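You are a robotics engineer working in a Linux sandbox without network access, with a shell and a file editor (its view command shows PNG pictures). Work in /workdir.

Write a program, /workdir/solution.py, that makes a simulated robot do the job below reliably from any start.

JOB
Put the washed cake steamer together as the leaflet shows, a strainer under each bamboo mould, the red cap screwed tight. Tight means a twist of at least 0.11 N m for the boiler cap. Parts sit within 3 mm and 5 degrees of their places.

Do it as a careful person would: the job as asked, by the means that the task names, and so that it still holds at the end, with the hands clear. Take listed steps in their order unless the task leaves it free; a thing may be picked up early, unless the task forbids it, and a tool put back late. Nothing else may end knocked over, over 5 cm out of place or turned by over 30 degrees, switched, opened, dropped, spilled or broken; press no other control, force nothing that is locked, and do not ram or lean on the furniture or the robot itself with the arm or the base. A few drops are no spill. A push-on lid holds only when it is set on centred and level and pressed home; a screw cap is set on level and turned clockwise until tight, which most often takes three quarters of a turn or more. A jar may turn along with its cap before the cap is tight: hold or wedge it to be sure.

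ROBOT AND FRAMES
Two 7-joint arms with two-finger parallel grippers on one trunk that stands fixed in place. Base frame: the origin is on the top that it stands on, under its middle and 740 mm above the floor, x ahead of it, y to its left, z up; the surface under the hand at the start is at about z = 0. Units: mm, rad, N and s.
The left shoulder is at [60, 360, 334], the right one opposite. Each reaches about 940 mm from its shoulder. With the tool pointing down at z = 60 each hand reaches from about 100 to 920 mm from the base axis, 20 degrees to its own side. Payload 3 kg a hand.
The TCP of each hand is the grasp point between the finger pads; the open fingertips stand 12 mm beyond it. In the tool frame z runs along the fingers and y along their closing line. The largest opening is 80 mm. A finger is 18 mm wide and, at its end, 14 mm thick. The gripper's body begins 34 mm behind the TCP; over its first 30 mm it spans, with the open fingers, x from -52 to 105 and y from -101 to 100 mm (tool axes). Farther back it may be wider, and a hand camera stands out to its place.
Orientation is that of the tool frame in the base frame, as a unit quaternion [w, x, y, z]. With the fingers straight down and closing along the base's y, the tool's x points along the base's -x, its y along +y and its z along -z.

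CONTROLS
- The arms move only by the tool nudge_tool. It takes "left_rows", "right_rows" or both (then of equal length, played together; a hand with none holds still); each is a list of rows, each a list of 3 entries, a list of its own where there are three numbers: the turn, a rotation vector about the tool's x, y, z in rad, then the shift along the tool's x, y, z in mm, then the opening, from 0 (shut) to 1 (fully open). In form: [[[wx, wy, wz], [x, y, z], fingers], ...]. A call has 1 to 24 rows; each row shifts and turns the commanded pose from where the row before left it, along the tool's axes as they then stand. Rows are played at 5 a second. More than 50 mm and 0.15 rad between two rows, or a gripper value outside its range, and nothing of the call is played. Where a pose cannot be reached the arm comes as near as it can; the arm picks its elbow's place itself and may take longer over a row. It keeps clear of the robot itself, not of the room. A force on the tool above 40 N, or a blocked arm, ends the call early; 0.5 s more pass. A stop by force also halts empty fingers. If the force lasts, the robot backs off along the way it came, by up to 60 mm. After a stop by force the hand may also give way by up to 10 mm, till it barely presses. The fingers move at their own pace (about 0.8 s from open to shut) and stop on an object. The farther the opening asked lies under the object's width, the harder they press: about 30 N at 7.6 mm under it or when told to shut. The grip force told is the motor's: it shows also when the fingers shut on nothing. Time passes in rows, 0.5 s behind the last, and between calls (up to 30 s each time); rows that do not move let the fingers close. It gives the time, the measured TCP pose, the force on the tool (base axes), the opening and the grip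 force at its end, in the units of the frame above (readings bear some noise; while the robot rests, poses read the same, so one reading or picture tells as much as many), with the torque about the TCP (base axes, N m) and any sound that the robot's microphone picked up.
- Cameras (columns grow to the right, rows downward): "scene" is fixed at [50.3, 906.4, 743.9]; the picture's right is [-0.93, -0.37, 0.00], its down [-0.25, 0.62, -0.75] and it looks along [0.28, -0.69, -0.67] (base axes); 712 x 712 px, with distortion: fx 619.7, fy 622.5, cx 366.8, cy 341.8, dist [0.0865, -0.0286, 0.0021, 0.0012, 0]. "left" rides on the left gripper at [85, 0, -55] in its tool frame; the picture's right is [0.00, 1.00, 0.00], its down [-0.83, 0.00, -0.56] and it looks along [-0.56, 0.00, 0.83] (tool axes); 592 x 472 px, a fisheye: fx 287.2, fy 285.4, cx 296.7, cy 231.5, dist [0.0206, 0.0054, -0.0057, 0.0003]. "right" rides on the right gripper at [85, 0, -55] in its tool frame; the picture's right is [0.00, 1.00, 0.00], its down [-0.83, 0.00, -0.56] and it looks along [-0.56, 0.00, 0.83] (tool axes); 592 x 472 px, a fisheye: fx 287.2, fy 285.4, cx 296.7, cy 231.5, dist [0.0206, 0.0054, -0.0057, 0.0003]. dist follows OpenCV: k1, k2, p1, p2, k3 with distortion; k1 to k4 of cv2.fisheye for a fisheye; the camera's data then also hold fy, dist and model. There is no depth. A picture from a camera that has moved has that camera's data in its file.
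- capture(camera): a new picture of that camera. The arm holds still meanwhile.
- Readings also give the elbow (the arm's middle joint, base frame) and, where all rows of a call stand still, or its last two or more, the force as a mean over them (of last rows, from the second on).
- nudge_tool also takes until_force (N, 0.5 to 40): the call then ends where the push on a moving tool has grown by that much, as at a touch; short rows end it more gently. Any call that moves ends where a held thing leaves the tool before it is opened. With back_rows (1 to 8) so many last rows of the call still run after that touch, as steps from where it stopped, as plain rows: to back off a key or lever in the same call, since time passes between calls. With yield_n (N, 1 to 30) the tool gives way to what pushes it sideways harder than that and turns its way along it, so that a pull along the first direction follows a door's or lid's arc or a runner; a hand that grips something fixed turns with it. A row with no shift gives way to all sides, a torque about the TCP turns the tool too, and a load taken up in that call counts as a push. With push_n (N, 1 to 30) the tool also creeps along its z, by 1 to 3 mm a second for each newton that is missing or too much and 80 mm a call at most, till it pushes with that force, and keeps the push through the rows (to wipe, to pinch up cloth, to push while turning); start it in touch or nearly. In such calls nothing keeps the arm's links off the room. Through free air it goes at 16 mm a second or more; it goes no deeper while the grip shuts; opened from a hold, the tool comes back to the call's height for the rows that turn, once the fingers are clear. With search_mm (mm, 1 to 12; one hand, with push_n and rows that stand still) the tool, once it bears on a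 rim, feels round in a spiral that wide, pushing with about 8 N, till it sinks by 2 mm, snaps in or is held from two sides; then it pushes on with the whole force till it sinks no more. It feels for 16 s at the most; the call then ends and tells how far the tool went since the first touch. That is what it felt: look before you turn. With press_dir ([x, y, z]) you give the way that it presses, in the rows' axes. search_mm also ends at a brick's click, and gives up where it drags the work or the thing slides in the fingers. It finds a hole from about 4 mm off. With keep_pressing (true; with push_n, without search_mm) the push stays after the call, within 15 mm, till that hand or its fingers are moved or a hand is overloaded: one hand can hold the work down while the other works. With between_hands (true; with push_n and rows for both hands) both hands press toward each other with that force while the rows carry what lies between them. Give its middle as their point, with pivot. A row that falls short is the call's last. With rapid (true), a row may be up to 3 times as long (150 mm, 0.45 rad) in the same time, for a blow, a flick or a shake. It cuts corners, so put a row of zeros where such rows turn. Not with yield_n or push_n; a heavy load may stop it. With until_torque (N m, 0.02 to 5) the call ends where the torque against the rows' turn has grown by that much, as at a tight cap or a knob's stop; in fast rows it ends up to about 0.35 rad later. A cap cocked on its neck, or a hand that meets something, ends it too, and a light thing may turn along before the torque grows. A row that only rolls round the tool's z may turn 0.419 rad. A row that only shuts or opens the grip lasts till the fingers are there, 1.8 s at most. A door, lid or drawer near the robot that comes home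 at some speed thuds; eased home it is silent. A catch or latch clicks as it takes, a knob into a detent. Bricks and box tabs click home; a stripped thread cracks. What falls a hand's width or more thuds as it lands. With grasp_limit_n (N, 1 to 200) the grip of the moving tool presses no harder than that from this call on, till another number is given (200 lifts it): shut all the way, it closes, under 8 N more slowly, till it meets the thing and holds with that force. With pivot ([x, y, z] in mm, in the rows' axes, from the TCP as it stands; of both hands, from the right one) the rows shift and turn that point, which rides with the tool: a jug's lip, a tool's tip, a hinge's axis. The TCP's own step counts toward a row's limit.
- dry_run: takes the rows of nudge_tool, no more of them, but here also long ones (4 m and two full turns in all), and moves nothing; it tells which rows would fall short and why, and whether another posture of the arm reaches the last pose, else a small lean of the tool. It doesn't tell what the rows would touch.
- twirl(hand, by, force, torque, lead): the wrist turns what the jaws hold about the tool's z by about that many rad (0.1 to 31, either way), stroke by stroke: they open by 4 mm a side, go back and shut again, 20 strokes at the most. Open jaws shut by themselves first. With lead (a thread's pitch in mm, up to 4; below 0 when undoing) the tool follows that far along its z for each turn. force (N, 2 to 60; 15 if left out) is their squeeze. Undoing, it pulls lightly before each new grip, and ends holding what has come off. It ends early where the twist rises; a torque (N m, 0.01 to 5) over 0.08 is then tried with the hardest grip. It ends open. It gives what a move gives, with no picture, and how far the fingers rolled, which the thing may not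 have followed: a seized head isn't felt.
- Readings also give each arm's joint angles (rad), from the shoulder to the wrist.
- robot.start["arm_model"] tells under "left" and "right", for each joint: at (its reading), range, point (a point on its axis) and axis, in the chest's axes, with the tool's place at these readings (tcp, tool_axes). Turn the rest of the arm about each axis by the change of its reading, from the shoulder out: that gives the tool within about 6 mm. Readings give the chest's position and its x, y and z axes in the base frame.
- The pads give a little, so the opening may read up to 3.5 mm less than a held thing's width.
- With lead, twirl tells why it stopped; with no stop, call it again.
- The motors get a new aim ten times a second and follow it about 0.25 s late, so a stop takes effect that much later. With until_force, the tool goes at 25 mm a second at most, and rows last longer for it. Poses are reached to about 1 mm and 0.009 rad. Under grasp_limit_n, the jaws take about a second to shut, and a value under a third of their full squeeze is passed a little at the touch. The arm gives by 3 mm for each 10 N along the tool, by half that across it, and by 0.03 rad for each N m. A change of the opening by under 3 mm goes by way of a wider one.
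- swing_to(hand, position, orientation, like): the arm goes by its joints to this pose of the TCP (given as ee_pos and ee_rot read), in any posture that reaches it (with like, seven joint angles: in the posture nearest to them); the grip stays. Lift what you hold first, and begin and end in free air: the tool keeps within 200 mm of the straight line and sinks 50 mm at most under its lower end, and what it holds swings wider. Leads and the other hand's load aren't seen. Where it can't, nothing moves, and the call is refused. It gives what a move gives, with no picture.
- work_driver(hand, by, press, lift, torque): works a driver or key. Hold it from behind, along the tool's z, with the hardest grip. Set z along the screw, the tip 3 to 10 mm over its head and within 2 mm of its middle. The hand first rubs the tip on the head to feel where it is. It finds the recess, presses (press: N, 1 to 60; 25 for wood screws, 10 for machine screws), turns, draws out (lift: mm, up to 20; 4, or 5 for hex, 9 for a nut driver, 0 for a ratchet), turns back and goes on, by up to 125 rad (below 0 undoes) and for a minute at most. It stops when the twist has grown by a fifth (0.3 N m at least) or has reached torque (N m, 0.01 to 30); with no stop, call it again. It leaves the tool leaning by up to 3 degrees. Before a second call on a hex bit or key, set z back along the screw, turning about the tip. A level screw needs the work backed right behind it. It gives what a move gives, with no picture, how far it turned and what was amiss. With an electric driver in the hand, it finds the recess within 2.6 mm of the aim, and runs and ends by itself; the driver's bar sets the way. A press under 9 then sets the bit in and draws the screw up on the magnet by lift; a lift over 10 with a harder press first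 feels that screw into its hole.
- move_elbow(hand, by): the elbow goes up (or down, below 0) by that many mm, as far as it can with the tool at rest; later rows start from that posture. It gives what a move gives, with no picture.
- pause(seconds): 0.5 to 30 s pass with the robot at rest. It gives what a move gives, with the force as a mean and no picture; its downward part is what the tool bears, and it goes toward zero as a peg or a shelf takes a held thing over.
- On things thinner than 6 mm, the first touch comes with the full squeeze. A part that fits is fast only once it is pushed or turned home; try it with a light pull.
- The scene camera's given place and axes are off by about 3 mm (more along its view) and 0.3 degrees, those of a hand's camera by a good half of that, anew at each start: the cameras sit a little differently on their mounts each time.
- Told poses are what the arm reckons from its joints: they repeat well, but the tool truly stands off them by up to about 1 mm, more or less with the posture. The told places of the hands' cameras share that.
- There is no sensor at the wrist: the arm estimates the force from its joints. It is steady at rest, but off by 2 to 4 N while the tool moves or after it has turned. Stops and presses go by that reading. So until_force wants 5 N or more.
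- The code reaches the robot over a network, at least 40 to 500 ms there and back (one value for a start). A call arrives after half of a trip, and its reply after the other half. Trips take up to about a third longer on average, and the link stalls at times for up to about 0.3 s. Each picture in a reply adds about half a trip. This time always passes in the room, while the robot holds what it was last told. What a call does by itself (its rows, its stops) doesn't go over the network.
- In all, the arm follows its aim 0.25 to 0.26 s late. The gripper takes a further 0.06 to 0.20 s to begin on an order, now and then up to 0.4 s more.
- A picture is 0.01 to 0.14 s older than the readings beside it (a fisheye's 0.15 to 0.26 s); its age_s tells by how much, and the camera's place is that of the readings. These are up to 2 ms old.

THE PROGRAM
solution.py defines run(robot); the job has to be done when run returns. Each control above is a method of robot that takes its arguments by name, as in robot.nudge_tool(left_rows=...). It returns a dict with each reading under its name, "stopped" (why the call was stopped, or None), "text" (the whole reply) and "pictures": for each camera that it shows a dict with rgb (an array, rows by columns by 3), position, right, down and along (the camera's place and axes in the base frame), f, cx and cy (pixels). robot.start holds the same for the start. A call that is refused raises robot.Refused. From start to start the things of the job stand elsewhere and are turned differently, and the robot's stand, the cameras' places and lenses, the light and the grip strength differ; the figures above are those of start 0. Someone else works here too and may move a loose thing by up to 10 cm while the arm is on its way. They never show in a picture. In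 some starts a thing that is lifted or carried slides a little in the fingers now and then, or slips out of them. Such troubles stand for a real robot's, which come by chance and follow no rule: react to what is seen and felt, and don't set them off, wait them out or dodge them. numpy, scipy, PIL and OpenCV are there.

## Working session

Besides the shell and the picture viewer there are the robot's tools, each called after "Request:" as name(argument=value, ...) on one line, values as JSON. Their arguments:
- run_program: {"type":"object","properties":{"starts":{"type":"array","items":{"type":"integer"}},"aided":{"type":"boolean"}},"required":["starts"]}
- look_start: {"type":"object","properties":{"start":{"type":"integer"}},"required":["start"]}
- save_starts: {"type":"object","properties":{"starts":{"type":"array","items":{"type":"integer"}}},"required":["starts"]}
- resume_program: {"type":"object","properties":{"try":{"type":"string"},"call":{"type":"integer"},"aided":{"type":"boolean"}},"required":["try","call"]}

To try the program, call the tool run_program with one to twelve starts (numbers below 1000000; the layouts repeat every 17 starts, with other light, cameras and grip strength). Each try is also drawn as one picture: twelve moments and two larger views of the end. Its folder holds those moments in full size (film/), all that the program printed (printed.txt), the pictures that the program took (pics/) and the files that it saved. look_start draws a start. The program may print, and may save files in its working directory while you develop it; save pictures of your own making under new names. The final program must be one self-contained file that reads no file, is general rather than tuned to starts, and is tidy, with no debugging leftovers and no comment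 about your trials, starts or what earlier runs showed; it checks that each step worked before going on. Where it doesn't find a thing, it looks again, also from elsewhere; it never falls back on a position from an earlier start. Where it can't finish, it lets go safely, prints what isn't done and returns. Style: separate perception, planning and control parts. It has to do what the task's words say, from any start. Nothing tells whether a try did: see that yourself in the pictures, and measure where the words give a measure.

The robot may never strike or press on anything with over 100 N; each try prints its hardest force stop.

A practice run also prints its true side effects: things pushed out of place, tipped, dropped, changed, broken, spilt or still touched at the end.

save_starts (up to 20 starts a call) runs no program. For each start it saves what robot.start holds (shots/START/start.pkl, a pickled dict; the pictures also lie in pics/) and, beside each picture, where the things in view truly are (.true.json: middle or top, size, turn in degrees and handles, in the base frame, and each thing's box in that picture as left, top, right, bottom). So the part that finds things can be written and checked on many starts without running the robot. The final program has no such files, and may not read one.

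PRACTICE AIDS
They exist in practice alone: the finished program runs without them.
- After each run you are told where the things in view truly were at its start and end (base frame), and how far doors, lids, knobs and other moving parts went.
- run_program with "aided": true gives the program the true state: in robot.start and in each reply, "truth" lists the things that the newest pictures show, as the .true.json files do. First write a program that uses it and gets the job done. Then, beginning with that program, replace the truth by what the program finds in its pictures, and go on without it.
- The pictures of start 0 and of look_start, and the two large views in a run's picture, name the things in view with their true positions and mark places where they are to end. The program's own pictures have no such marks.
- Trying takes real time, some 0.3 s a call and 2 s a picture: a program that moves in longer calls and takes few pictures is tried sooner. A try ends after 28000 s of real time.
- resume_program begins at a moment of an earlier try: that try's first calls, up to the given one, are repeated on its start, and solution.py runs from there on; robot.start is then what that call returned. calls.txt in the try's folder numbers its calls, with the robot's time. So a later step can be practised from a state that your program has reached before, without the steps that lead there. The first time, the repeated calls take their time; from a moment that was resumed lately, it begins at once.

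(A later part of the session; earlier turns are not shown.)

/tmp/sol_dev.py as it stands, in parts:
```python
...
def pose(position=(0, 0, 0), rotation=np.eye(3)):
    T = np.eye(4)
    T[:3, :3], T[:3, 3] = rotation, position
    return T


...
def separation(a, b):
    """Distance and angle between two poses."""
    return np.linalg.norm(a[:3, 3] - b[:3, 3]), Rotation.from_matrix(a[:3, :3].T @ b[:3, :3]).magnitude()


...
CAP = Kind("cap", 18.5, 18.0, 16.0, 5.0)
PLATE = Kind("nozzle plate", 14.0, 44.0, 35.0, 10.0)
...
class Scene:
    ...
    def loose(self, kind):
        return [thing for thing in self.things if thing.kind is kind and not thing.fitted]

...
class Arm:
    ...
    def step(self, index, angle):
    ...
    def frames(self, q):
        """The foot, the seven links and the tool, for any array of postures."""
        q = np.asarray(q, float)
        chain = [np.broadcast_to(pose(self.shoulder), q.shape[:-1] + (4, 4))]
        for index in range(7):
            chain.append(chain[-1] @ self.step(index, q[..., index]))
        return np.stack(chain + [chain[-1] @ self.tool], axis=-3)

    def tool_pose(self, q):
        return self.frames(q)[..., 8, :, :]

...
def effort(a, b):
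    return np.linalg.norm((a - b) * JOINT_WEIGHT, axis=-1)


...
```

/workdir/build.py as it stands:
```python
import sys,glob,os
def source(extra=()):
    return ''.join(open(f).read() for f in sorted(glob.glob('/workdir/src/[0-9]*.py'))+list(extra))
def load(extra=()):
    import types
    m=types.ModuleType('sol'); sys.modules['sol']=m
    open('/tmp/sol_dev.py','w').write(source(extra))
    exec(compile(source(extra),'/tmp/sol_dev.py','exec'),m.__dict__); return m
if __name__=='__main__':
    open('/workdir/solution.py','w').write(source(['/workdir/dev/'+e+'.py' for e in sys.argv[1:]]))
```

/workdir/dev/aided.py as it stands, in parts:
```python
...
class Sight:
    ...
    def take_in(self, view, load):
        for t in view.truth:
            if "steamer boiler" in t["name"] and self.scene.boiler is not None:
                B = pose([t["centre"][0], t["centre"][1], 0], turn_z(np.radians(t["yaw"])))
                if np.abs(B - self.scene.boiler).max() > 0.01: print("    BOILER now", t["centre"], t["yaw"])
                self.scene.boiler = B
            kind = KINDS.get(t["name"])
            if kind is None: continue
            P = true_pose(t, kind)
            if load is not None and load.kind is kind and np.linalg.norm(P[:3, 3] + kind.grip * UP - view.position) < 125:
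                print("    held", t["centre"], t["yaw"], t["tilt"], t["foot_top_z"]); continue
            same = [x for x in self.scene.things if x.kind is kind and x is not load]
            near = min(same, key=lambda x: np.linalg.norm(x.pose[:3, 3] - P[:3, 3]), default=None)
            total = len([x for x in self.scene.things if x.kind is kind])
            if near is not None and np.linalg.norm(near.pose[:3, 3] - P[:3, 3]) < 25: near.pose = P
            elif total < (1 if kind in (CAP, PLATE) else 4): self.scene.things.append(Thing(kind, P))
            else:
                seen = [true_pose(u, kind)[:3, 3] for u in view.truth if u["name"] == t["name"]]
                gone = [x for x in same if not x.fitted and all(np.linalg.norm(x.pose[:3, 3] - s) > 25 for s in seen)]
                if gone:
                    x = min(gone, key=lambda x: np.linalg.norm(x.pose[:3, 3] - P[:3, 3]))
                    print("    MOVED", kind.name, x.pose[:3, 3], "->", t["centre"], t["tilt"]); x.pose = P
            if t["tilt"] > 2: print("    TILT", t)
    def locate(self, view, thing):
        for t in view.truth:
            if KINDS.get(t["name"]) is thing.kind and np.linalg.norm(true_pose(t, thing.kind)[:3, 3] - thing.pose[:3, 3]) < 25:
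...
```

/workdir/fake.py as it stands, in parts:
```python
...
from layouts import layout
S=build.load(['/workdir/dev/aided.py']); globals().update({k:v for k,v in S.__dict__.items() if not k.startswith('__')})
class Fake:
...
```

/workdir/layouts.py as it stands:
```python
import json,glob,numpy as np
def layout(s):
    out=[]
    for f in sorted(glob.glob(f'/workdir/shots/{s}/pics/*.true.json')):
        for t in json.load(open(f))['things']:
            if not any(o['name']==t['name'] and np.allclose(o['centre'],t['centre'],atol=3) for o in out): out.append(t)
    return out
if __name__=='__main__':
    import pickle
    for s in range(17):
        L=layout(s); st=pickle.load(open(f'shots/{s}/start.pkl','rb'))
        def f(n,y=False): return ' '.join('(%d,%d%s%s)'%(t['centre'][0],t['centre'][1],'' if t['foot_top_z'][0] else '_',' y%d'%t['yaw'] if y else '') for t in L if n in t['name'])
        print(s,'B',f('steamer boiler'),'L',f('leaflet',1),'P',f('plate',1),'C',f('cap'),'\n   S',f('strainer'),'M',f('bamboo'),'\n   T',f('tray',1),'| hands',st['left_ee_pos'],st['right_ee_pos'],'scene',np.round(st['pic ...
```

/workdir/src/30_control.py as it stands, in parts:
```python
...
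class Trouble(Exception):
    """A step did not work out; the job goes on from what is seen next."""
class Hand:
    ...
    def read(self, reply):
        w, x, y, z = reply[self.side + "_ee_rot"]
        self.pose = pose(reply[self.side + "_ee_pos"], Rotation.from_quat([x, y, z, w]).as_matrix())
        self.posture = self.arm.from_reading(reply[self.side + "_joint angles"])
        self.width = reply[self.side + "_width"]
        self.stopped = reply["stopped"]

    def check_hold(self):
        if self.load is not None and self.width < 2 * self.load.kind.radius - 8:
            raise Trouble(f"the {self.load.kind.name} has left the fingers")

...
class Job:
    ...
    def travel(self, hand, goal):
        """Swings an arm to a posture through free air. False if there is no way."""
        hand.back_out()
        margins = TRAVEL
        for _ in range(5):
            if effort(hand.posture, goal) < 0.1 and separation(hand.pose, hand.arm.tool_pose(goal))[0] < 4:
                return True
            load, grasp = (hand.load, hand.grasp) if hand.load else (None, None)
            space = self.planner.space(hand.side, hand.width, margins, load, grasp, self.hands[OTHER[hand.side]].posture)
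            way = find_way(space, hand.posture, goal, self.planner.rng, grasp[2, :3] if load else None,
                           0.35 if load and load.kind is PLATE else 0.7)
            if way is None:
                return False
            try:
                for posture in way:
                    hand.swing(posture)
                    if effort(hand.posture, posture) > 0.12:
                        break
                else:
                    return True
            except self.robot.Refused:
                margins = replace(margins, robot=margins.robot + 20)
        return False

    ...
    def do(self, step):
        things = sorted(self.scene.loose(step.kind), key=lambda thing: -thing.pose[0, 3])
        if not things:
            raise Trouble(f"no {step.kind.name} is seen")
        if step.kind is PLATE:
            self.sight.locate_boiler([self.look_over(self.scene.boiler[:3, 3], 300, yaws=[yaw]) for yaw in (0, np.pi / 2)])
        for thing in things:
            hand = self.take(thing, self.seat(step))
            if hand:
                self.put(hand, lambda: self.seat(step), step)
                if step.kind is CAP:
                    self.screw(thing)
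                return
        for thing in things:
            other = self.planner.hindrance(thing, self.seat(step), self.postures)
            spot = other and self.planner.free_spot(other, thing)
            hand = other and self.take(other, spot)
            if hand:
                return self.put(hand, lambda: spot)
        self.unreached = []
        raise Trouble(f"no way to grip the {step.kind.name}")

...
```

```bash
cd /workdir && python3 - <<'E'
import re
s=open('src/30_control.py').read()
s=s.replace('''    def check_hold(self):''','''    def stands_in(self, posture):
        """Whether the tool and the elbow are where they are in that posture."""
        here, there = self.arm.frames(np.array([self.posture, posture]))
        distance, angle = separation(here[8], there[8])
        return distance < 5 and angle < 0.03 and separation(here[4], there[4])[0] < 35

    def check_hold(self):''')
s=s.replace('''            if effort(hand.posture, goal) < 0.1 and separation(hand.pose, hand.arm.tool_pose(goal))[0] < 4:
                return True''','''            if hand.stands_in(goal):
                return True''')
s=s.replace('''                    if effort(hand.posture, posture) > 0.12:
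                        break''','''                    if not hand.stands_in(posture):
                        break''')
s=s.replace('''        things = sorted(self.scene.loose(step.kind), key=lambda thing: -thing.pose[0, 3])
        if not things:
            raise Trouble(f"no {step.kind.name} is seen")''','''        things = sorted([t for t in self.scene.loose(step.kind) if not getattr(t, "tilted", 0)], key=lambda thing: -thing.pose[0, 3])
        if not things:
            print("SKIP", step.kind.name)
            if step.kind in (CAP, PLATE): raise SystemError
            step.thing = 0
            return''')
open('src/30_control.py','w').write(s)
s=open('dev/aided.py').read()
s=s.replace('''if t["tilt"] > 2: print("    TILT", t)''','''if t["tilt"] > 2: print("    TILT", t)
            for x in same:
                if np.linalg.norm(x.pose[:3, 3] - P[:3, 3]) < 1: x.tilted = t["tilt"] > 10''')
open('dev/aided.py','w').write(s)
E
export OMP_NUM_THREADS=1 OPENBLAS_NUM_THREADS=1; python3 fake.py 3 && python3 build.py aided log
```

```text
3 done [1, 1, 1, 1, 1, 1, 1, 1, 1, 1] calls 191 pics 81 20s
```

Request:
run_program(starts=[34,35,36,37,40,41,42,44,45,46,47,48], aided=true)

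```text
start 34: the program ran to its end; ended at 503 s after 296 calls; force stops 0; side effects: none; picture: runs/013_start34/film.png
truly, at the start (base frame, mm): nozzle plate middle [415.0, 401.0, 27.0], turned -165.0 degrees; bamboo mould middle [486.0, -223.0, 42.0], turned -77.0 degrees; steam strainer middle [195.0, 354.0, 14.0], turned 100.0 degrees; bamboo mould middle [348.0, -402.0, 42.0], turned 15.0 degrees; steam strainer middle [222.0, 593.0, 10.0], turned 109.0 degrees; bamboo mould middle [273.0, -397.0, 42.0], turned -90.0 degrees; steam strainer middle [363.0, 208.0, 14.0], turned 1.0 degrees; bamboo mould middle [246.0, -196.0, 42.0], turned -17.0 degrees; boiler cap middle [178.0, -85.0, 9.0], turned -12.0 degrees; steamer leaflet middle [653.0, 35.0, 133.0], turned -94.0 degrees; steamer boiler middle [335.0, 25.0, 57.0], turned -90.0 degrees; mould tray middle [355.0, -295.0, 7.0], turned -90.0 degrees
truly, at the end (base frame, mm): nozzle plate middle [335.0, 60.0, 109.0], turned 89.0 degrees; steam strainer middle [294.0, 119.0, 110.0], turned 134.0 degrees; bamboo mould middle [376.0, 1.0, 138.0], turned -121.0 degrees; bamboo mould middle [293.0, 3.0, 138.0], turned 51.0 degrees; bamboo mould middle [378.0, 116.0, 138.0], turned -166.0 degrees; bamboo mould middle [294.0, 118.0, 138.0], turned 6.0 degrees; boiler cap middle [333.0, -75.0, 111.0], turned 23.0 degrees

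  #271 t470 take/enter nudge l 1 rows  [245.9, -196.3, 102.9] w58.4 F[2.6, 0.1, 1.4] 
  #272 t0 do/take captu l  
    at bamboo mould [246.0, -196.0, 42.0] -17.0 0 [4.0, 79.0]
  #273 t473 do/take nudge l 10 rows {'until_force': 10} [245.5, -196.0, 64.0] w58.4 F[-0.8, -1.1, 1.5] 
  #274 t475 take/grip nudge l 1 rows  [245.5, -195.9, 63.8] w43.9 F[-0.5, -1.4, 1.4] 
  #275 t476 take/back_out nudge l 5 rows  [245.6, -196.0, 108.6] w43.9 F[1.7, -0.9, 1.4] 
  #276 t478 take/back_out nudge l 6 rows  [245.9, -195.8, 168.5] w43.9 F[0.3, -0.7, -1.0] 
  #277 t0 put/check_load captu l  
    held [246.0, -196.0, 146.0] -17.0 0 [109.0, 184.0]
    in hand off by [ 0.05 -0.41 -0.3 ] tilt 0
  #278 t481 put/go swing l dq0.017 [311.1, 100.9, 299.5] w43.9 F[0.0, -3.4, -0.7] 
  #279 t482 put/go swing l dq0.027 [311.0, 100.6, 219.6] w43.9 F[-2.8, 0.5, 0.4] 
  #280 t0 put/check_load captu l  
    held [311.0, 100.0, 197.0] 6.0 0 [159.0, 235.0]
    in hand off by [ 0.13 -1.    0.8 ] tilt 0
  #281 t484 put/enter nudge l 2 rows  [293.2, 118.9, 219.9] w43.9 F[-1.6, -0.4, 0.3] 
  #282 t485 put/enter nudge l 4 rows  [293.7, 118.7, 189.4] w43.9 F[-2.5, 0.5, -0.3] 
  #283 t0 put/check_load captu l  
    held [294.0, 119.0, 167.0] 6.0 0 [129.0, 204.0]
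    in hand off by [ 0.58 -0.16  0.6 ] tilt 0
  #284 t486 do/put nudge l 1 rows  [293.5, 118.9, 183.8] w43.9 F[-2.6, 1.3, -0.2] 
  #285 t489 do/put nudge l 12 rows {'until_force': 6} [294.1, 118.3, 160.0] w43.9 F[0.4, -1.2, -0.4] stopped in row 12 (left hand): the force on the tool changed by as much as was asked; the commanded pose now lies on the row's line, as far along as the tool got
touch at 0.20334912068244648
  #286 t0 do/put captu l  
    held [294.0, 118.0, 138.0] 6.0 0 [100.0, 175.0]
  #287 t490 do/put nudge l 1 rows  [294.1, 118.3, 159.9] w58.0 F[0.1, -1.0, -0.6] 
  #288 t492 do/put nudge l 4 rows  [292.8, 118.6, 220.1] w58.0 F[2.8, -2.8, -2.3] 
  #289 t493 put/back_out nudge l 2 rows  [310.5, 100.3, 219.5] w58.0 F[2.2, -1.2, 0.1] 
  #290 t0 do/put captu l  
    at bamboo mould [294.0, 118.0, 138.0] 6.0 0 [100.0, 175.0]
  #291 t496 go/rest swing l dq0.006 [380.0, 360.2, 600.3] w58.0 F[-0.2, -2.5, -3.8] 
  #292 t498 look_over/go swing r dq0.010 [373.0, 25.0, 266.4] w45.1 F[-1.0, 1.3, -1.6] 
  #293 t0 run/look_over captu r  
  #294 t501 look_over/go swing r dq0.024 [334.0, 64.2, 266.6] w45.1 F[0.3, -0.6, -2.3] 
  #295 t0 run/look_over captu r  
  #296 t503 run/rest swing r dq0.009 [379.6, -360.2, 600.6] w45.1 F[-2.4, 1.9, -0.6]

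start 35: the program ran to its end; ended at 577 s after 326 calls; force stops 0; side effects: none; picture: runs/013_start35/film.png
truly, at the start (base frame, mm): nozzle plate middle [406.0, 365.0, 26.0], turned -72.0 degrees; steam strainer middle [205.0, 404.0, 14.0], turned 12.0 degrees; bamboo mould middle [242.0, -303.0, 42.0], turned 94.0 degrees; bamboo mould middle [389.0, -435.0, 42.0], turned -59.0 degrees; steam strainer middle [139.0, 21.0, 10.0], turned -145.0 degrees; bamboo mould middle [489.0, 72.0, 38.0], turned 61.0 degrees; steam strainer middle [491.0, 137.0, 10.0], turned -175.0 degrees; bamboo mould middle [305.0, -414.0, 42.0], turned -7.0 degrees; boiler cap middle [485.0, -55.0, 9.0], turned -59.0 degrees; steamer leaflet middle [670.0, 46.0, 133.0], turned -87.0 degrees; mould tray middle [348.0, -306.0, 7.0], turned -89.0 degrees; steamer boiler middle [335.0, 25.0, 57.0], turned -90.0 degrees
truly, at the end (base frame, mm): nozzle plate middle [333.0, 57.0, 109.0], turned 90.0 degrees; bamboo mould middle [291.0, 115.0, 138.0], turned 22.0 degrees; steam strainer middle [375.0, 116.0, 110.0], turned -135.0 degrees; bamboo mould middle [291.0, 0.0, 138.0], turned -30.0 degrees; bamboo mould middle [375.0, -1.0, 138.0], turned 45.0 degrees; bamboo mould middle [375.0, 115.0, 138.0], turned -30.0 degrees; boiler cap middle [331.0, -77.0, 111.0], turned -51.0 degrees
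 0.3] 
  #305 t545 take/back_out nudge l 5 rows  [240.9, -303.3, 108.6] w44.7 F[-0.6, 0.8, -0.9] 
  #306 t547 take/back_out nudge l 8 rows  [283.9, -289.9, 169.0] w44.7 F[-1.0, 0.2, -0.7] 
  #307 t0 put/check_load captu l  
    held [285.0, -290.0, 147.0] 94.0 0 [110.0, 185.0]
    in hand off by [ 0.38  1.14 -0.46] tilt 0
  #308 t551 put/go swing l dq0.036 [270.5, 130.0, 299.5] w44.7 F[-0.1, 0.1, 0.9] 
  #309 t552 put/go swing l dq0.046 [270.8, 129.8, 219.8] w44.7 F[-0.5, 0.2, 1.1] 
  #310 t0 put/check_load captu l  
    held [271.0, 130.0, 199.0] 22.0 0 [161.0, 236.0]
    held [375.0, 115.0, 138.0] -30.0 0 [100.0, 175.0]
    in hand off by [-0.35  0.29 -0.56] tilt 0
  #311 t554 put/enter nudge l 2 rows  [290.7, 115.0, 219.6] w44.7 F[-1.2, 0.0, 1.0] 
  #312 t555 put/enter nudge l 4 rows  [290.4, 114.6, 188.4] w44.7 F[-1.5, 1.0, 0.9] 
  #313 t0 put/check_load captu l  
    held [291.0, 115.0, 167.0] 22.0 0 [130.0, 205.0]
    held [291.0, 0.0, 138.0] -30.0 0 [100.0, 175.0]
    held [375.0, -1.0, 138.0] 45.0 0 [100.0, 175.0]
    held [375.0, 115.0, 138.0] -30.0 0 [100.0, 175.0]
    in hand off by [-0.22 -0.11 -0.98] tilt 0
  #314 t557 do/put nudge l 1 rows  [291.0, 114.8, 184.0] w44.7 F[-2.0, 0.5, 0.8] 
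  #315 t560 do/put nudge l 12 rows {'until_force': 6} [290.9, 115.2, 158.7] w44.7 F[1.0, 0.0, -0.2] stopped in row 12 (left hand): the force on the tool changed by as much as was asked; the commanded pose now lies on the row's line, as far along as the tool got
touch at -0.6996044503009102
  #316 t0 do/put captu l  
    held [291.0, 115.0, 138.0] 22.0 0 [100.0, 175.0]
    held [291.0, 0.0, 138.0] -30.0 0 [100.0, 175.0]
    held [375.0, -1.0, 138.0] 45.0 0 [100.0, 175.0]
    held [375.0, 115.0, 138.0] -30.0 0 [100.0, 175.0]
  #317 t561 do/put nudge l 1 rows  [290.9, 115.2, 158.7] w58.7 F[1.0, 0.0, -0.4] 
  #318 t563 do/put nudge l 5 rows  [290.1, 115.6, 219.8] w58.7 F[1.3, 0.2, -0.3] 
  #319 t564 put/back_out nudge l 2 rows  [270.1, 130.0, 219.3] w58.7 F[2.2, -0.8, -1.3] 
  #320 t0 do/put captu l  
    at bamboo mould [291.0, 115.0, 138.0] 22.0 0 [100.0, 175.0]
  #321 t570 go/rest swing l dq0.024 [380.2, 359.9, 599.2] w58.7 F[1.1, 2.2, 0.1] 
  #322 t572 look_over/go swing r dq0.008 [371.3, 23.1, 266.8] w57.7 F[1.6, 1.1, -0.2] 
  #323 t0 run/look_over captu r  
  #324 t574 look_over/go swing r dq0.042 [331.9, 61.8, 266.4] w57.7 F[2.2, 0.3, 1.1] 
  #325 t0 run/look_over captu r  
  #326 t577 run/rest swing r dq0.016 [379.4, -360.6, 600.1] w57.7 F[1.4, 1.4, 0.5]

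start 36: the program ran to its end; ended at 507 s after 281 calls; force stops 0; side effects: none; picture: runs/013_start36/film.png
truly, at the start (base frame, mm): nozzle plate middle [409.0, 249.0, 26.0], turned 177.0 degrees; steam strainer middle [228.0, 209.0, 14.0], turned 93.0 degrees; bamboo mould middle [447.0, -533.0, 42.0], turned -18.0 degrees; bamboo mould middle [385.0, -438.0, 42.0], turned -86.0 degrees; steam strainer middle [149.0, -24.0, 10.0], turned 64.0 degrees; bamboo mould middle [144.0, -100.0, 38.0], turned -13.0 degrees; steam strainer middle [154.0, 35.0, 10.0], turned 48.0 degrees; bamboo mould middle [238.0, -417.0, 42.0], turned -134.0 degrees; boiler cap middle [201.0, -175.0, 9.0], turned -175.0 degrees; steamer leaflet middle [670.0, -87.0, 133.0], turned -91.0 degrees; mould tray middle [339.0, -406.0, 7.0], turned -87.0 degrees; steamer boiler middle [335.0, -75.0, 57.0], turned -90.0 degrees; nozzle tray middle [355.0, 245.0, 7.0], turned -90.0 degrees
truly, at the end (base frame, mm): nozzle plate middle [334.0, -39.0, 109.0], turned 90.0 degrees; steam strainer middle [376.0, -97.0, 110.0], turned 37.0 degrees; bamboo mould middle [376.0, -96.0, 138.0], turned -15.0 degrees; steam strainer middle [292.0, 19.0, 110.0], turned 44.0 degrees; bamboo mould middle [291.0, -97.0, 138.0], turned -21.0 degrees; steam strainer middle [376.0, 19.0, 110.0], turned 128.0 degrees; bamboo mould middle [292.0, 19.0, 138.0], turned -37.0 degrees; steam strainer middle [292.0, -97.0, 110.0], turned -103.0 degrees; bamboo mould middle [376.0, 20.0, 138.0], turned 135.0 degrees; boiler cap middle [334.0, -175.0, 111.0], turned -165.0 degrees
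n reach
  #256 t470 take/enter nudge l 5 rows  [144.2, -100.2, 105.1] w58.2 F[-1.6, 3.4, -1.5] 
  #257 t472 take/enter nudge l 1 rows  [144.1, -100.2, 99.1] w58.2 F[-0.7, 2.0, 0.0] 
  #258 t0 do/take captu l  
    at bamboo mould [144.0, -100.0, 38.0] -13.0 0 [0.0, 75.0]
  #259 t475 do/take nudge l 10 rows {'until_force': 10} [143.2, -99.9, 59.8] w58.2 F[-1.7, 0.7, -0.5] 
  #260 t476 take/grip nudge l 1 rows  [143.2, -99.9, 60.0] w44.6 F[-1.3, 1.4, -2.3] 
  #261 t478 take/back_out nudge l 5 rows  [143.1, -99.9, 105.2] w44.6 F[-0.7, -0.5, -2.7] 
  #262 t480 take/back_out nudge l 7 rows  [142.9, -100.3, 165.4] w44.6 F[-0.2, 0.2, -2.2] 
  #263 t0 put/check_load captu l  
    held [144.0, -100.0, 143.0] -13.0 0 [105.0, 180.0]
    in hand off by [-0.26  0.46  0.37] tilt 0
  #264 t483 put/go swing l dq0.021 [143.8, -100.2, 296.5] w44.6 F[1.1, 0.5, -1.7] 
  #265 t485 put/go swing l dq0.076 [316.2, 0.6, 240.3] w44.6 F[0.7, -1.2, -2.8] 
  #266 t0 put/check_load captu l  
    held [317.0, 0.0, 218.0] -37.0 0 [180.0, 256.0]
    in hand off by [-0.22 -0.12  0.27] tilt 0
  #267 t486 put/enter nudge l 3 rows  [291.1, 19.5, 220.4] w44.6 F[1.2, -1.8, -1.3] 
  #268 t488 put/enter nudge l 4 rows  [291.4, 19.0, 189.0] w44.6 F[1.7, -0.7, -0.3] 
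  #269 t0 put/check_load captu l  
    held [292.0, 19.0, 167.0] -37.0 0 [129.0, 204.0]
    in hand off by [0.34 0.22 0.05] tilt 0
  #270 t489 do/put nudge l 1 rows  [291.1, 19.7, 184.4] w44.6 F[2.1, -0.4, -0.1] 
  #271 t493 do/put nudge l 12 rows {'until_force': 6} [291.3, 19.9, 159.8] w44.6 F[-0.7, 1.0, 0.7] stopped in row 12 (left hand): the force on the tool changed by as much as was asked; the commanded pose now lies on the row's line, as far along as the tool got
touch at -0.19787332824985526
  #272 t0 do/put captu l  
    held [292.0, 19.0, 138.0] -37.0 0 [100.0, 175.0]
  #273 t494 do/put nudge l 1 rows  [291.3, 19.8, 159.7] w57.6 F[-1.1, 0.4, -0.6] 
  #274 t496 do/put nudge l 5 rows  [291.1, 19.9, 219.8] w57.6 F[-0.6, 0.4, -2.4] 
  #275 t497 put/back_out nudge l 3 rows  [316.0, 0.7, 240.1] w57.6 F[-1.5, 0.9, -1.6] 
  #276 t0 do/put captu l  
    at bamboo mould [292.0, 19.0, 138.0] -37.0 0 [100.0, 175.0]
  #277 t500 look_over/go swing l dq0.014 [373.3, -74.8, 267.0] w57.6 F[-2.5, 1.6, 1.0] 
  #278 t0 run/look_over captu l  
  #279 t502 look_over/go swing l dq0.039 [334.0, -35.8, 266.8] w57.6 F[-2.9, 4.2, 0.0] 
  #280 t0 run/look_over captu l  
  #281 t506 run/rest swing l dq0.009 [379.8, 360.5, 600.7] w57.6 F[-0.6, 2.1, -1.5]

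start 37: the program ran to its end; ended at 300 s after 120 calls; force stops 0; side effects: strainer is still touched; picture: runs/013_start37/film.png
truly, at the start (base frame, mm): nozzle plate middle [348.0, 392.0, 26.0], turned 173.0 degrees; steam strainer middle [180.0, 117.0, 10.0], turned -149.0 degrees; bamboo mould middle [346.0, -200.0, 42.0], turned 138.0 degrees; steam strainer middle [268.0, 285.0, 14.0], turned -92.0 degrees; bamboo mould middle [493.0, -387.0, 42.0], turned 100.0 degrees; steam strainer middle [450.0, 228.0, 14.0], turned 77.0 degrees; bamboo mould middle [169.0, -44.0, 38.0], turned 74.0 degrees; steam strainer middle [280.0, 560.0, 10.0], turned 38.0 degrees; bamboo mould middle [303.0, -345.0, 42.0], turned 111.0 degrees; boiler cap middle [407.0, -422.0, 13.0], turned -96.0 degrees; steamer leaflet middle [645.0, 71.0, 133.0], turned -89.0 degrees; mould tray middle [355.0, -295.0, 7.0], turned -90.0 degrees; steamer boiler middle [335.0, 25.0, 57.0], turned -90.0 degrees
truly, at the end (base frame, mm): nozzle plate middle [336.0, 61.0, 109.0], turned 89.0 degrees; steam strainer middle [180.0, 117.0, 10.0], turned -149.0 degrees; bamboo mould middle [346.0, -200.0, 42.0], turned 138.0 degrees; steam strainer middle [268.0, 285.0, 14.0], turned -92.0 degrees; bamboo mould middle [493.0, -387.0, 42.0], turned 100.0 degrees; steam strainer middle [450.0, 228.0, 14.0], turned 77.0 degrees; bamboo mould middle [169.0, -44.0, 38.0], turned 74.0 degrees; steam strainer middle [280.0, 560.0, 154.0], turned 38.0 degrees; bamboo mould middle [303.0, -345.0, 42.0], turned 111.0 degrees; boiler cap middle [334.0, -75.0, 111.0], turned -37.0 degrees; nozzle tray middle [315.0, 377.0, 7.0], turned -95.0 degrees; tier tray middle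 [305.0, 343.0, -103.0], turned -90.0 degrees
truly, parts that move: hall door lever turns from 0 (shut) to 40 (open) degrees: -0 at the start, -0 to -0 on the way, -0 at the end; hall door turns from 0 (shut) to 100 (open) degrees: 0 at the start, 0 to 0 on the way, 0 at the end
), np.float64(0.8279947707475857), np.float64(-0.33321874634948095), np.float64(0.44117223045511383)], 'like': [0.2866737464944976, -0.07371790314862295, -0.40603755800936114, 2.283449853583529, 1.3402294300805504, 0.5480970143184201, 1.1698544235856514]}
  #- swing_to REFUSED it found no way there; nothing moved {'hand': 'left', 'position': [586.4266651469898, 480.6761413219175, 287.3462733376075], 'orientation': [np.float64(0.08467021071250216), np.float64(0.9198321066041527), np.float64(-0.02807182859396663), np.float64(0.3820364164807563)], 'like': [0.1821066646437227, -0.11032156761866284, -0.36035570042170567, 2.459816323170573, 1.4452876404504653, 0.27530728181548625, 1.5569253793176516]}
  #- swing_to REFUSED it found no way there; nothing moved {'hand': 'left', 'position': [592.0533446193691, 455.81806929092556, 351.72420024616025], 'orientation': [np.float64(0.0683292553697091), np.float64(0.8383195785914666), np.float64(-0.29740466335997295), np.float64(0.45177634203506956)], 'like': [0.2672030829003626, -0.24593467460345889, -0.48967450908947396, 2.447148970978415, 1.3019665650808694, 0.4904258939892827, 1.1319719808182578]}
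Traceback (most recent call last):
  File "solution.py", line 1136, in run
    self.do(step)
    ~~~~~~~^^^^^^
  File "solution.py", line 1115, in do
    self.put(hand, lambda: self.seat(step), step)
    ~~~~~~~~^^^^^^^^^^^^^^^^^^^^^^^^^^^^^^^^^^^^^
  File "solution.py", line 1059, in put
    raise Trouble(f"no way to bring the {thing.kind.name} to its place")
<run_path>.Trouble: no way to bring the strainer to its place

During handling of the above exception, another exception occurred:

Traceback (most recent call last):
  File "solution.py", line 1264, in run
    try: _run(Spy(robot))
         ~~~~^^^^^^^^^^^^
  File "solution.py", line 1162, in run
    Job(robot).run()
    ~~~~~~~~~~~~~~^^
  File "solution.py", line 1140, in run
    self.recover()
    ~~~~~~~~~~~~^^
  File "solution.py", line 1158, in recover
    self.look_over([320, self.scene.boiler[1, 3] + y], 370, yaws=[0])
    ~~~~~~~~~~~~~~^^^^^^^^^^^^^^^^^^^^^^^^^^^^^^^^^^^^^^^^^^^^^^^^^^^
  File "solution.py", line 981, in look_over
    if self.go(side, posture):
       ~~~~~~~^^^^^^^^^^^^^^^
  File "solution.py", line 969, in go
    self.rest(self.hands[OTHER[side]])
    ~~~~~~~~~^^^^^^^^^^^^^^^^^^^^^^^^^
  File "solution.py", line 965, in rest
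    raise Trouble(f"the {hand.side} arm finds no way to rest")
<run_path>.Trouble: the left arm finds no way to rest

start 40: the program ran to its end; ended at 457 s after 281 calls; force stops 0; side effects: none; picture: runs/013_start40/film.png
truly, at the start (base frame, mm): nozzle plate middle [420.0, 345.0, 26.0], turned -90.0 degrees; steam strainer middle [316.0, 552.0, 10.0], turned 152.0 degrees; bamboo mould middle [491.0, -33.0, 38.0], turned 38.0 degrees; steam strainer middle [151.0, 115.0, 10.0], turned 154.0 degrees; bamboo mould middle [275.0, -355.0, 42.0], turned 92.0 degrees; steam strainer middle [196.0, 372.0, 14.0], turned 61.0 degrees; bamboo mould middle [460.0, -269.0, 42.0], turned -75.0 degrees; steam strainer middle [282.0, 397.0, 14.0], turned -95.0 degrees; bamboo mould middle [384.0, -382.0, 42.0], turned -16.0 degrees; boiler cap middle [202.0, -247.0, 13.0], turned 68.0 degrees; steamer leaflet middle [657.0, -24.0, 133.0], turned -85.0 degrees; mould tray middle [355.0, -295.0, 7.0], turned -90.0 degrees; steamer boiler middle [335.0, 25.0, 57.0], turned -90.0 degrees
truly, at the end (base frame, mm): nozzle plate middle [334.0, 60.0, 109.0], turned -91.0 degrees; steam strainer middle [293.0, 118.0, 110.0], turned 74.0 degrees; bamboo mould middle [293.0, 119.0, 138.0], turned 51.0 degrees; steam strainer middle [375.0, 1.0, 110.0], turned 120.0 degrees; bamboo mould middle [375.0, 2.0, 138.0], turned 36.0 degrees; steam strainer middle [291.0, 3.0, 110.0], turned 97.0 degrees; bamboo mould middle [377.0, 117.0, 138.0], turned -76.0 degrees; steam strainer middle [377.0, 118.0, 110.0], turned -31.0 degrees; bamboo mould middle [291.0, 3.0, 138.0], turned 134.0 degrees; boiler cap middle [332.0, -75.0, 111.0], turned 97.0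 degrees
dge l 7 rows  [295.1, -354.5, 169.3] w43.2 F[-0.3, -0.5, -0.2] head pan, tilt: [0.11, 1.117]
  #263 t0 put/check_load captu l  
    held [295.0, -354.0, 147.0] 92.0 0 [109.0, 184.0]
    in hand off by [-0.3   0.57  0.43] tilt 0
  #264 t438 put/go swing l dq0.011 [404.7, -21.3, 219.7] w43.2 F[1.7, -0.3, -0.6] head pan, tilt: [0.11, 1.117]
  #265 t0 put/check_load captu l  
    held [404.0, -21.0, 197.0] 36.0 0 [160.0, 235.0]
    in hand off by [0.48 0.18 0.03] tilt 0
  #266 t439 put/enter nudge l 3 rows  [374.6, 0.7, 220.2] w43.2 F[2.7, 1.2, 0.5] head pan, tilt: [0.11, 1.117]
  #267 t440 put/enter nudge l 4 rows  [374.9, 1.4, 188.1] w43.2 F[2.5, 1.3, -0.6] head pan, tilt: [0.11, 1.117]
  #268 t0 put/check_load captu l  
    held [375.0, 2.0, 166.0] 36.0 0 [128.0, 203.0]
    held [291.0, 3.0, 138.0] 134.0 0 [100.0, 175.0]
    in hand off by [0.02 0.76 0.32] tilt 0
  #269 t441 do/put nudge l 1 rows  [374.9, 1.4, 183.9] w43.2 F[3.1, -0.2, -0.1] head pan, tilt: [0.11, 1.117]
  #270 t444 do/put nudge l 12 rows {'until_force': 6} [374.9, 1.3, 159.9] w43.2 F[-0.7, 1.1, 0.3] head pan, tilt: [0.11, 1.117] | stopped in row 12 (left hand): the force on the tool changed by as much as was asked; the commanded pose now lies on the row's line, as far along as the tool got
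touch at 0.10059996053351483
  #271 t0 do/put captu l  
    held [293.0, 119.0, 138.0] 51.0 0 [100.0, 175.0]
    held [375.0, 2.0, 138.0] 36.0 0 [100.0, 175.0]
    held [377.0, 117.0, 138.0] -76.0 0 [100.0, 175.0]
    held [291.0, 3.0, 138.0] 134.0 0 [100.0, 175.0]
  #272 t445 do/put nudge l 1 rows  [374.9, 1.4, 159.8] w58.1 F[-0.9, 0.9, -0.1] head pan, tilt: [0.11, 1.117]
  #273 t446 do/put nudge l 4 rows  [375.2, 1.2, 219.8] w58.1 F[-1.0, 0.0, -0.5] head pan, tilt: [0.11, 1.117]
  #274 t448 put/back_out nudge l 3 rows  [404.0, -22.3, 219.8] w58.1 F[-0.8, 1.2, -0.1] head pan, tilt: [0.11, 1.117]
  #275 t0 do/put captu l  
    at bamboo mould [375.0, 2.0, 138.0] 36.0 0 [100.0, 175.0]
  #276 t449 look_over/go swing l dq0.073 [372.1, 25.1, 266.5] w58.1 F[-2.7, 0.5, 1.2] head pan, tilt: [0.11, 1.117]
  #277 t0 run/look_over captu l  
  #278 t452 go/rest swing l dq0.005 [379.6, 360.5, 599.3] w58.1 F[-2.4, 0.5, 0.0] head pan, tilt: [0.11, 1.117]
  #279 t455 look_over/go swing r dq0.039 [332.7, 64.9, 267.1] w57.8 F[-0.8, -0.9, -0.6] head pan, tilt: [0.11, 1.117]
  #280 t0 run/look_over captu r  
  #281 t457 run/rest swing r dq0.005 [379.9, -360.2, 599.9] w57.8 F[-3.1, -0.9, -0.4] head pan, tilt: [0.11, 1.117]

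start 41: the program ran to its end; ended at 443 s after 213 calls; force stops 0; side effects: strainer is still touched; picture: runs/013_start41/film.png
truly, at the start (base frame, mm): nozzle plate middle [420.0, 145.0, 26.0], turned -90.0 degrees; steam strainer middle [115.0, 143.0, 10.0], turned 176.0 degrees; bamboo mould middle [311.0, -509.0, 42.0], turned -82.0 degrees; steam strainer middle [297.0, 136.0, 14.0], turned 144.0 degrees; bamboo mould middle [445.0, -417.0, 42.0], turned -127.0 degrees; steam strainer middle [217.0, 46.0, 14.0], turned -5.0 degrees; bamboo mould middle [139.0, -165.0, 38.0], turned -36.0 degrees; steam strainer middle [506.0, -107.0, 10.0], turned -68.0 degrees; bamboo mould middle [416.0, -642.0, 42.0], turned -158.0 degrees; boiler cap middle [470.0, -240.0, 9.0], turned -134.0 degrees; steamer leaflet middle [660.0, -149.0, 133.0], turned -94.0 degrees; mould tray middle [341.0, -527.0, 7.0], turned -89.0 degrees; steamer boiler middle [335.0, -175.0, 57.0], turned -90.0 degrees
truly, at the end (base frame, mm): nozzle plate middle [335.0, -141.0, 109.0], turned -90.0 degrees; steam strainer middle [111.0, 158.0, 122.0], turned -163.0 degrees; bamboo mould middle [311.0, -509.0, 42.0], turned -82.0 degrees; steam strainer middle [377.0, -83.0, 110.0], turned 128.0 degrees; bamboo mould middle [445.0, -417.0, 42.0], turned -127.0 degrees; steam strainer middle [293.0, -199.0, 110.0], turned 23.0 degrees; bamboo mould middle [139.0, -165.0, 38.0], turned -36.0 degrees; steam strainer middle [293.0, -83.0, 110.0], turned -30.0 degrees; bamboo mould middle [416.0, -642.0, 42.0], turned -158.0 degrees; boiler cap middle [335.0, -275.0, 111.0], turned -151.0 degrees; nozzle tray middle [355.0, 145.0, 7.0], turned -90.0 degrees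; steamer boiler middle [335.0, -175.0, 57.0], turned -90.0 degrees
17124), np.float64(0.6032866555575275), np.float64(0.7294642559180214), np.float64(0.12923295090535242)], 'like': [0.7275232202766556, -0.2072810985193775, -0.03969892119811899, 2.684820287242547, -1.3885494221797405, 0.25684608028060385, 0.6058645015461168]}
  #- swing_to REFUSED it found no way there; nothing moved {'hand': 'left', 'position': [500.91668095941236, -65.72336381521258, 153.50336912231919], 'orientation': [np.float64(0.1019197646299029), np.float64(0.34242423761910135), np.float64(0.9312852036647522), np.float64(0.0711749429494933)], 'like': [0.47606981801764786, 0.4165254903340145, 0.33027381934290384, 2.047079259190632, -0.5907938298263367, 0.6513759602790845, 0.5334282049674919]}
  #- swing_to REFUSED it found no way there; nothing moved {'hand': 'left', 'position': [427.4918969250177, -3.051360113403277, 234.99806752798523], 'orientation': [np.float64(0.3065888412659045), np.float64(0.5827850826219559), np.float64(0.744934314901518), np.float64(0.10694716623995419)], 'like': [0.8576181669820425, -0.04513594583908563, -0.1486381829032033, 2.5142799950483323, -1.3844720976955829, 0.24001436682286137, 0.68164611223213]}
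Traceback (most recent call last):
  File "solution.py", line 1136, in run
    self.do(step)
    ~~~~~~~^^^^^^
  File "solution.py", line 1115, in do
    self.put(hand, lambda: self.seat(step), step)
    ~~~~~~~~^^^^^^^^^^^^^^^^^^^^^^^^^^^^^^^^^^^^^
  File "solution.py", line 1059, in put
    raise Trouble(f"no way to bring the {thing.kind.name} to its place")
<run_path>.Trouble: no way to bring the strainer to its place

During handling of the above exception, another exception occurred:

Traceback (most recent call last):
  File "solution.py", line 1264, in run
    try: _run(Spy(robot))
         ~~~~^^^^^^^^^^^^
  File "solution.py", line 1162, in run
    Job(robot).run()
    ~~~~~~~~~~~~~~^^
  File "solution.py", line 1140, in run
    self.recover()
    ~~~~~~~~~~~~^^
  File "solution.py", line 1158, in recover
    self.look_over([320, self.scene.boiler[1, 3] + y], 370, yaws=[0])
    ~~~~~~~~~~~~~~^^^^^^^^^^^^^^^^^^^^^^^^^^^^^^^^^^^^^^^^^^^^^^^^^^^
  File "solution.py", line 981, in look_over
    if self.go(side, posture):
       ~~~~~~~^^^^^^^^^^^^^^^
  File "solution.py", line 969, in go
    self.rest(self.hands[OTHER[side]])
    ~~~~~~~~~^^^^^^^^^^^^^^^^^^^^^^^^^
  File "solution.py", line 965, in rest
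    raise Trouble(f"the {hand.side} arm finds no way to rest")
<run_path>.Trouble: the left arm finds no way to rest

start 42: the program ran to its end; ended at 464 s after 282 calls; force stops 0; side effects: none; picture: runs/013_start42/film.png
truly, at the start (base frame, mm): nozzle plate middle [420.0, 345.0, 26.0], turned -90.0 degrees; steam strainer middle [308.0, 426.0, 14.0], turned 78.0 degrees; bamboo mould middle [479.0, -293.0, 42.0], turned -53.0 degrees; steam strainer middle [255.0, 338.0, 14.0], turned 139.0 degrees; bamboo mould middle [483.0, -414.0, 42.0], turned -172.0 degrees; steam strainer middle [122.0, 116.0, 10.0], turned -95.0 degrees; bamboo mould middle [323.0, -311.0, 42.0], turned 92.0 degrees; steam strainer middle [486.0, 84.0, 10.0], turned -20.0 degrees; bamboo mould middle [319.0, -416.0, 42.0], turned 42.0 degrees; boiler cap middle [254.0, -203.0, 13.0], turned -120.0 degrees; steamer leaflet middle [662.0, 18.0, 133.0], turned -91.0 degrees; mould tray middle [337.0, -300.0, 7.0], turned -94.0 degrees; steamer boiler middle [335.0, 25.0, 57.0], turned -90.0 degrees
truly, at the end (base frame, mm): nozzle plate middle [334.0, 59.0, 109.0], turned -91.0 degrees; steam strainer middle [377.0, 116.0, 110.0], turned -92.0 degrees; bamboo mould middle [376.0, 116.0, 138.0], turned -1.0 degrees; steam strainer middle [291.0, 2.0, 110.0], turned 27.0 degrees; bamboo mould middle [292.0, 117.0, 138.0], turned -62.0 degrees; steam strainer middle [375.0, 0.0, 110.0], turned 171.0 degrees; bamboo mould middle [291.0, 1.0, 138.0], turned 59.0 degrees; steam strainer middle [293.0, 118.0, 110.0], turned -24.0 degrees; bamboo mould middle [374.0, 0.0, 138.0], turned -106.0 degrees; boiler cap middle [333.0, -75.0, 111.0], turned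 -82.0 degrees
#260 t430 do/take nudge l 10 rows {'until_force': 10} [319.3, -416.1, 64.0] w58.1 F[-0.2, 0.2, 0.5] 
  #261 t432 take/grip nudge l 1 rows  [319.4, -416.1, 64.2] w43.1 F[-0.2, 0.1, 0.2] 
  #262 t434 take/back_out nudge l 5 rows  [319.1, -416.5, 108.6] w43.1 F[-0.1, -0.4, -2.1] 
  #263 t436 take/back_out nudge l 6 rows  [319.5, -416.6, 168.3] w43.1 F[-0.4, -0.4, -3.5] 
  #264 t0 put/check_load captu l  
    held [319.0, -417.0, 146.0] 42.0 0 [109.0, 184.0]
    in hand off by [ 0.52  0.32 -0.83] tilt 0
  #265 t441 put/go swing l dq0.103 [401.8, -16.1, 219.8] w43.1 F[0.4, -5.9, -4.4] 
  #266 t0 put/check_load captu l  
    held [401.0, -16.0, 197.0] -106.0 0 [160.0, 235.0]
    in hand off by [ 1.21 -0.59 -0.24] tilt 0
  #267 t443 put/enter nudge l 3 rows  [374.8, 0.1, 219.9] w43.1 F[1.2, -4.5, -3.7] 
  #268 t444 put/enter nudge l 4 rows  [374.8, 0.2, 188.8] w43.1 F[0.4, -3.5, -3.2] 
  #269 t0 put/check_load captu l  
    held [292.0, 117.0, 138.0] -62.0 0 [100.0, 175.0]
    held [291.0, 1.0, 138.0] 59.0 0 [100.0, 175.0]
    held [374.0, 0.0, 167.0] -106.0 0 [129.0, 204.0]
    in hand off by [ 1.06 -0.85 -0.26] tilt 0
  #270 t446 do/put nudge l 1 rows  [374.8, -0.1, 183.9] w43.1 F[-0.4, -3.2, -2.1] 
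  #271 t449 do/put nudge l 12 rows {'until_force': 6} [374.2, 0.5, 160.0] w43.1 F[-0.2, -0.5, -0.2] stopped in row 12 (left hand): the force on the tool changed by as much as was asked; the commanded pose now lies on the row's line, as far along as the tool got
touch at -0.2001045296028252
  #272 t0 do/put captu l  
    held [376.0, 116.0, 138.0] -1.0 0 [100.0, 175.0]
    held [292.0, 117.0, 138.0] -62.0 0 [100.0, 175.0]
    held [291.0, 1.0, 138.0] 59.0 0 [100.0, 175.0]
    held [374.0, 0.0, 138.0] -106.0 0 [100.0, 175.0]
  #273 t450 do/put nudge l 1 rows  [374.2, 0.4, 160.0] w58.1 F[-0.2, -0.5, -1.2] 
  #274 t452 do/put nudge l 5 rows  [374.6, 1.3, 220.3] w58.1 F[-0.8, -0.6, -2.4] 
  #275 t453 put/back_out nudge l 3 rows  [401.4, -15.3, 219.3] w58.1 F[-1.4, -0.3, -2.7] 
  #276 t0 do/put captu l  
    at bamboo mould [374.0, 0.0, 138.0] -106.0 0 [100.0, 175.0]
  #277 t455 look_over/go swing l dq0.063 [372.9, 25.1, 266.8] w58.1 F[0.8, -2.6, -3.9] 
  #278 t0 run/look_over captu l  
  #279 t458 go/rest swing l dq0.003 [379.8, 360.1, 600.2] w58.1 F[-0.2, -3.1, -4.5] 
  #280 t460 look_over/go swing r dq0.024 [333.5, 64.1, 266.9] w58.1 F[1.0, 0.6, 2.1] 
  #281 t0 run/look_over captu r  
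  #282 t464 run/rest swing r dq0.012 [380.4, -359.9, 599.6] w58.1 F[-1.5, 2.1, 0.3]

start 44: the program ran to its end; ended at 273 s after 138 calls; force stops 0; side effects: strainer is still touched; picture: runs/013_start44/film.png
truly, at the start (base frame, mm): nozzle plate middle [418.0, 309.0, 26.0], turned 179.0 degrees; steam strainer middle [129.0, 180.0, 10.0], turned 168.0 degrees; bamboo mould middle [232.0, -191.0, 42.0], turned 151.0 degrees; steam strainer middle [272.0, 478.0, 14.0], turned -78.0 degrees; bamboo mould middle [451.0, -422.0, 42.0], turned -145.0 degrees; steam strainer middle [413.0, 427.0, 14.0], turned -101.0 degrees; bamboo mould middle [496.0, -63.0, 38.0], turned 108.0 degrees; steam strainer middle [240.0, 261.0, 14.0], turned -54.0 degrees; bamboo mould middle [199.0, -273.0, 42.0], turned -49.0 degrees; boiler cap middle [246.0, -409.0, 13.0], turned -69.0 degrees; steamer leaflet middle [651.0, 2.0, 133.0], turned -91.0 degrees; steamer boiler middle [335.0, 25.0, 57.0], turned -90.0 degrees; mould tray middle [337.0, -302.0, 7.0], turned -95.0 degrees
truly, at the end (base frame, mm): nozzle plate middle [333.0, 59.0, 109.0], turned 90.0 degrees; steam strainer middle [129.0, 180.0, 10.0], turned 168.0 degrees; bamboo mould middle [232.0, -191.0, 42.0], turned 151.0 degrees; steam strainer middle [272.0, 478.0, 118.0], turned -78.0 degrees; bamboo mould middle [451.0, -422.0, 42.0], turned -145.0 degrees; steam strainer middle [375.0, 0.0, 110.0], turned -110.0 degrees; bamboo mould middle [496.0, -63.0, 38.0], turned 108.0 degrees; steam strainer middle [240.0, 261.0, 14.0], turned -54.0 degrees; bamboo mould middle [199.0, -273.0, 42.0], turned -49.0 degrees; boiler cap middle [333.0, -76.0, 111.0], turned -157.0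 degrees; nozzle tray middle [355.0, 345.0, 7.0], turned -90.0 degrees
8587, 2.6570266074462876, 1.2380556673636145, 0.25803155938227196, -1.9855459930239312]}
  #- swing_to REFUSED it found no way there; nothing moved {'hand': 'left', 'position': [473.0783782314818, 181.27787639713202, 160.11596589291534], 'orientation': [np.float64(0.21537840577790202), np.float64(0.5824328774779738), np.float64(0.7786465407757097), np.float64(-0.08996471583525395)], 'like': [0.5617170058527075, -0.00843700160676916, -0.0856485902038587, 2.6570266074462876, 1.2380556673636145, 0.25803155938227196, -1.9855459930239312]}
  #- swing_to REFUSED it found no way there; nothing moved {'hand': 'left', 'position': [483.07583711757206, 150.05349461976232, 203.95234335643156], 'orientation': [np.float64(0.26040110042623926), np.float64(0.5879176709507253), np.float64(0.7535508461203331), np.float64(-0.1367669601621992)], 'like': [0.5618767436109692, -0.0859086433975278, -0.08922377714052551, 2.620031334454339, 1.2554654654544701, 0.3704832861450855, -1.9999151924083947]}
TROUBLE no way to bring the strainer to its place
  #117 t0 run/recover captu l  
    held [272.0, 478.0, 118.0] -78.0 0 [109.0, 128.0]
  #118 t0 run/run captu s  
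Traceback (most recent call last):
  File "solution.py", line 1136, in run
    self.do(step)
    ~~~~~~~^^^^^^
  File "solution.py", line 1115, in do
    self.put(hand, lambda: self.seat(step), step)
    ~~~~~~~~^^^^^^^^^^^^^^^^^^^^^^^^^^^^^^^^^^^^^
  File "solution.py", line 1059, in put
    raise Trouble(f"no way to bring the {thing.kind.name} to its place")
<run_path>.Trouble: no way to bring the strainer to its place

During handling of the above exception, another exception occurred:

Traceback (most recent call last):
  File "solution.py", line 1264, in run
    try: _run(Spy(robot))
         ~~~~^^^^^^^^^^^^
  File "solution.py", line 1162, in run
    Job(robot).run()
    ~~~~~~~~~~~~~~^^
  File "solution.py", line 1140, in run
    self.recover()
    ~~~~~~~~~~~~^^
  File "solution.py", line 1158, in recover
    self.look_over([320, self.scene.boiler[1, 3] + y], 370, yaws=[0])
    ~~~~~~~~~~~~~~^^^^^^^^^^^^^^^^^^^^^^^^^^^^^^^^^^^^^^^^^^^^^^^^^^^
  File "solution.py", line 981, in look_over
    if self.go(side, posture):
       ~~~~~~~^^^^^^^^^^^^^^^
  File "solution.py", line 969, in go
    self.rest(self.hands[OTHER[side]])
    ~~~~~~~~~^^^^^^^^^^^^^^^^^^^^^^^^^
  File "solution.py", line 965, in rest
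    raise Trouble(f"the {hand.side} arm finds no way to rest")
<run_path>.Trouble: the left arm finds no way to rest

start 45: the program ran to its end; ended at 506 s after 292 calls; force stops 0; side effects: none; picture: runs/013_start45/film.png
truly, at the start (base frame, mm): nozzle plate middle [412.0, 140.0, 26.0], turned -91.0 degrees; steam strainer middle [344.0, 3.0, 14.0], turned 30.0 degrees; bamboo mould middle [404.0, -442.0, 42.0], turned -113.0 degrees; steam strainer middle [244.0, 350.0, 10.0], turned 57.0 degrees; bamboo mould middle [433.0, -640.0, 42.0], turned 100.0 degrees; steam strainer middle [117.0, -173.0, 10.0], turned -91.0 degrees; bamboo mould middle [248.0, -446.0, 42.0], turned -155.0 degrees; steam strainer middle [226.0, 186.0, 14.0], turned 131.0 degrees; bamboo mould middle [196.0, -564.0, 42.0], turned 23.0 degrees; boiler cap middle [353.0, -644.0, 13.0], turned -175.0 degrees; steamer leaflet middle [661.0, -166.0, 133.0], turned -94.0 degrees; steamer boiler middle [335.0, -175.0, 57.0], turned -90.0 degrees; mould tray middle [340.0, -526.0, 7.0], turned -94.0 degrees; nozzle tray middle [347.0, 141.0, 7.0], turned -91.0 degrees
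truly, at the end (base frame, mm): nozzle plate middle [336.0, -141.0, 109.0], turned -90.0 degrees; bamboo mould middle [378.0, -83.0, 138.0], turned -143.0 degrees; bamboo mould middle [295.0, -83.0, 138.0], turned 165.0 degrees; steam strainer middle [378.0, -199.0, 110.0], turned -113.0 degrees; bamboo mould middle [293.0, -198.0, 138.0], turned 128.0 degrees; steam strainer middle [294.0, -199.0, 110.0], turned 127.0 degrees; bamboo mould middle [378.0, -199.0, 138.0], turned 37.0 degrees; boiler cap middle [334.0, -275.0, 111.0], turned 68.0 degrees
44.1 F[-1.6, 1.4, 1.5] head pan, tilt: [-0.255, 1.059]
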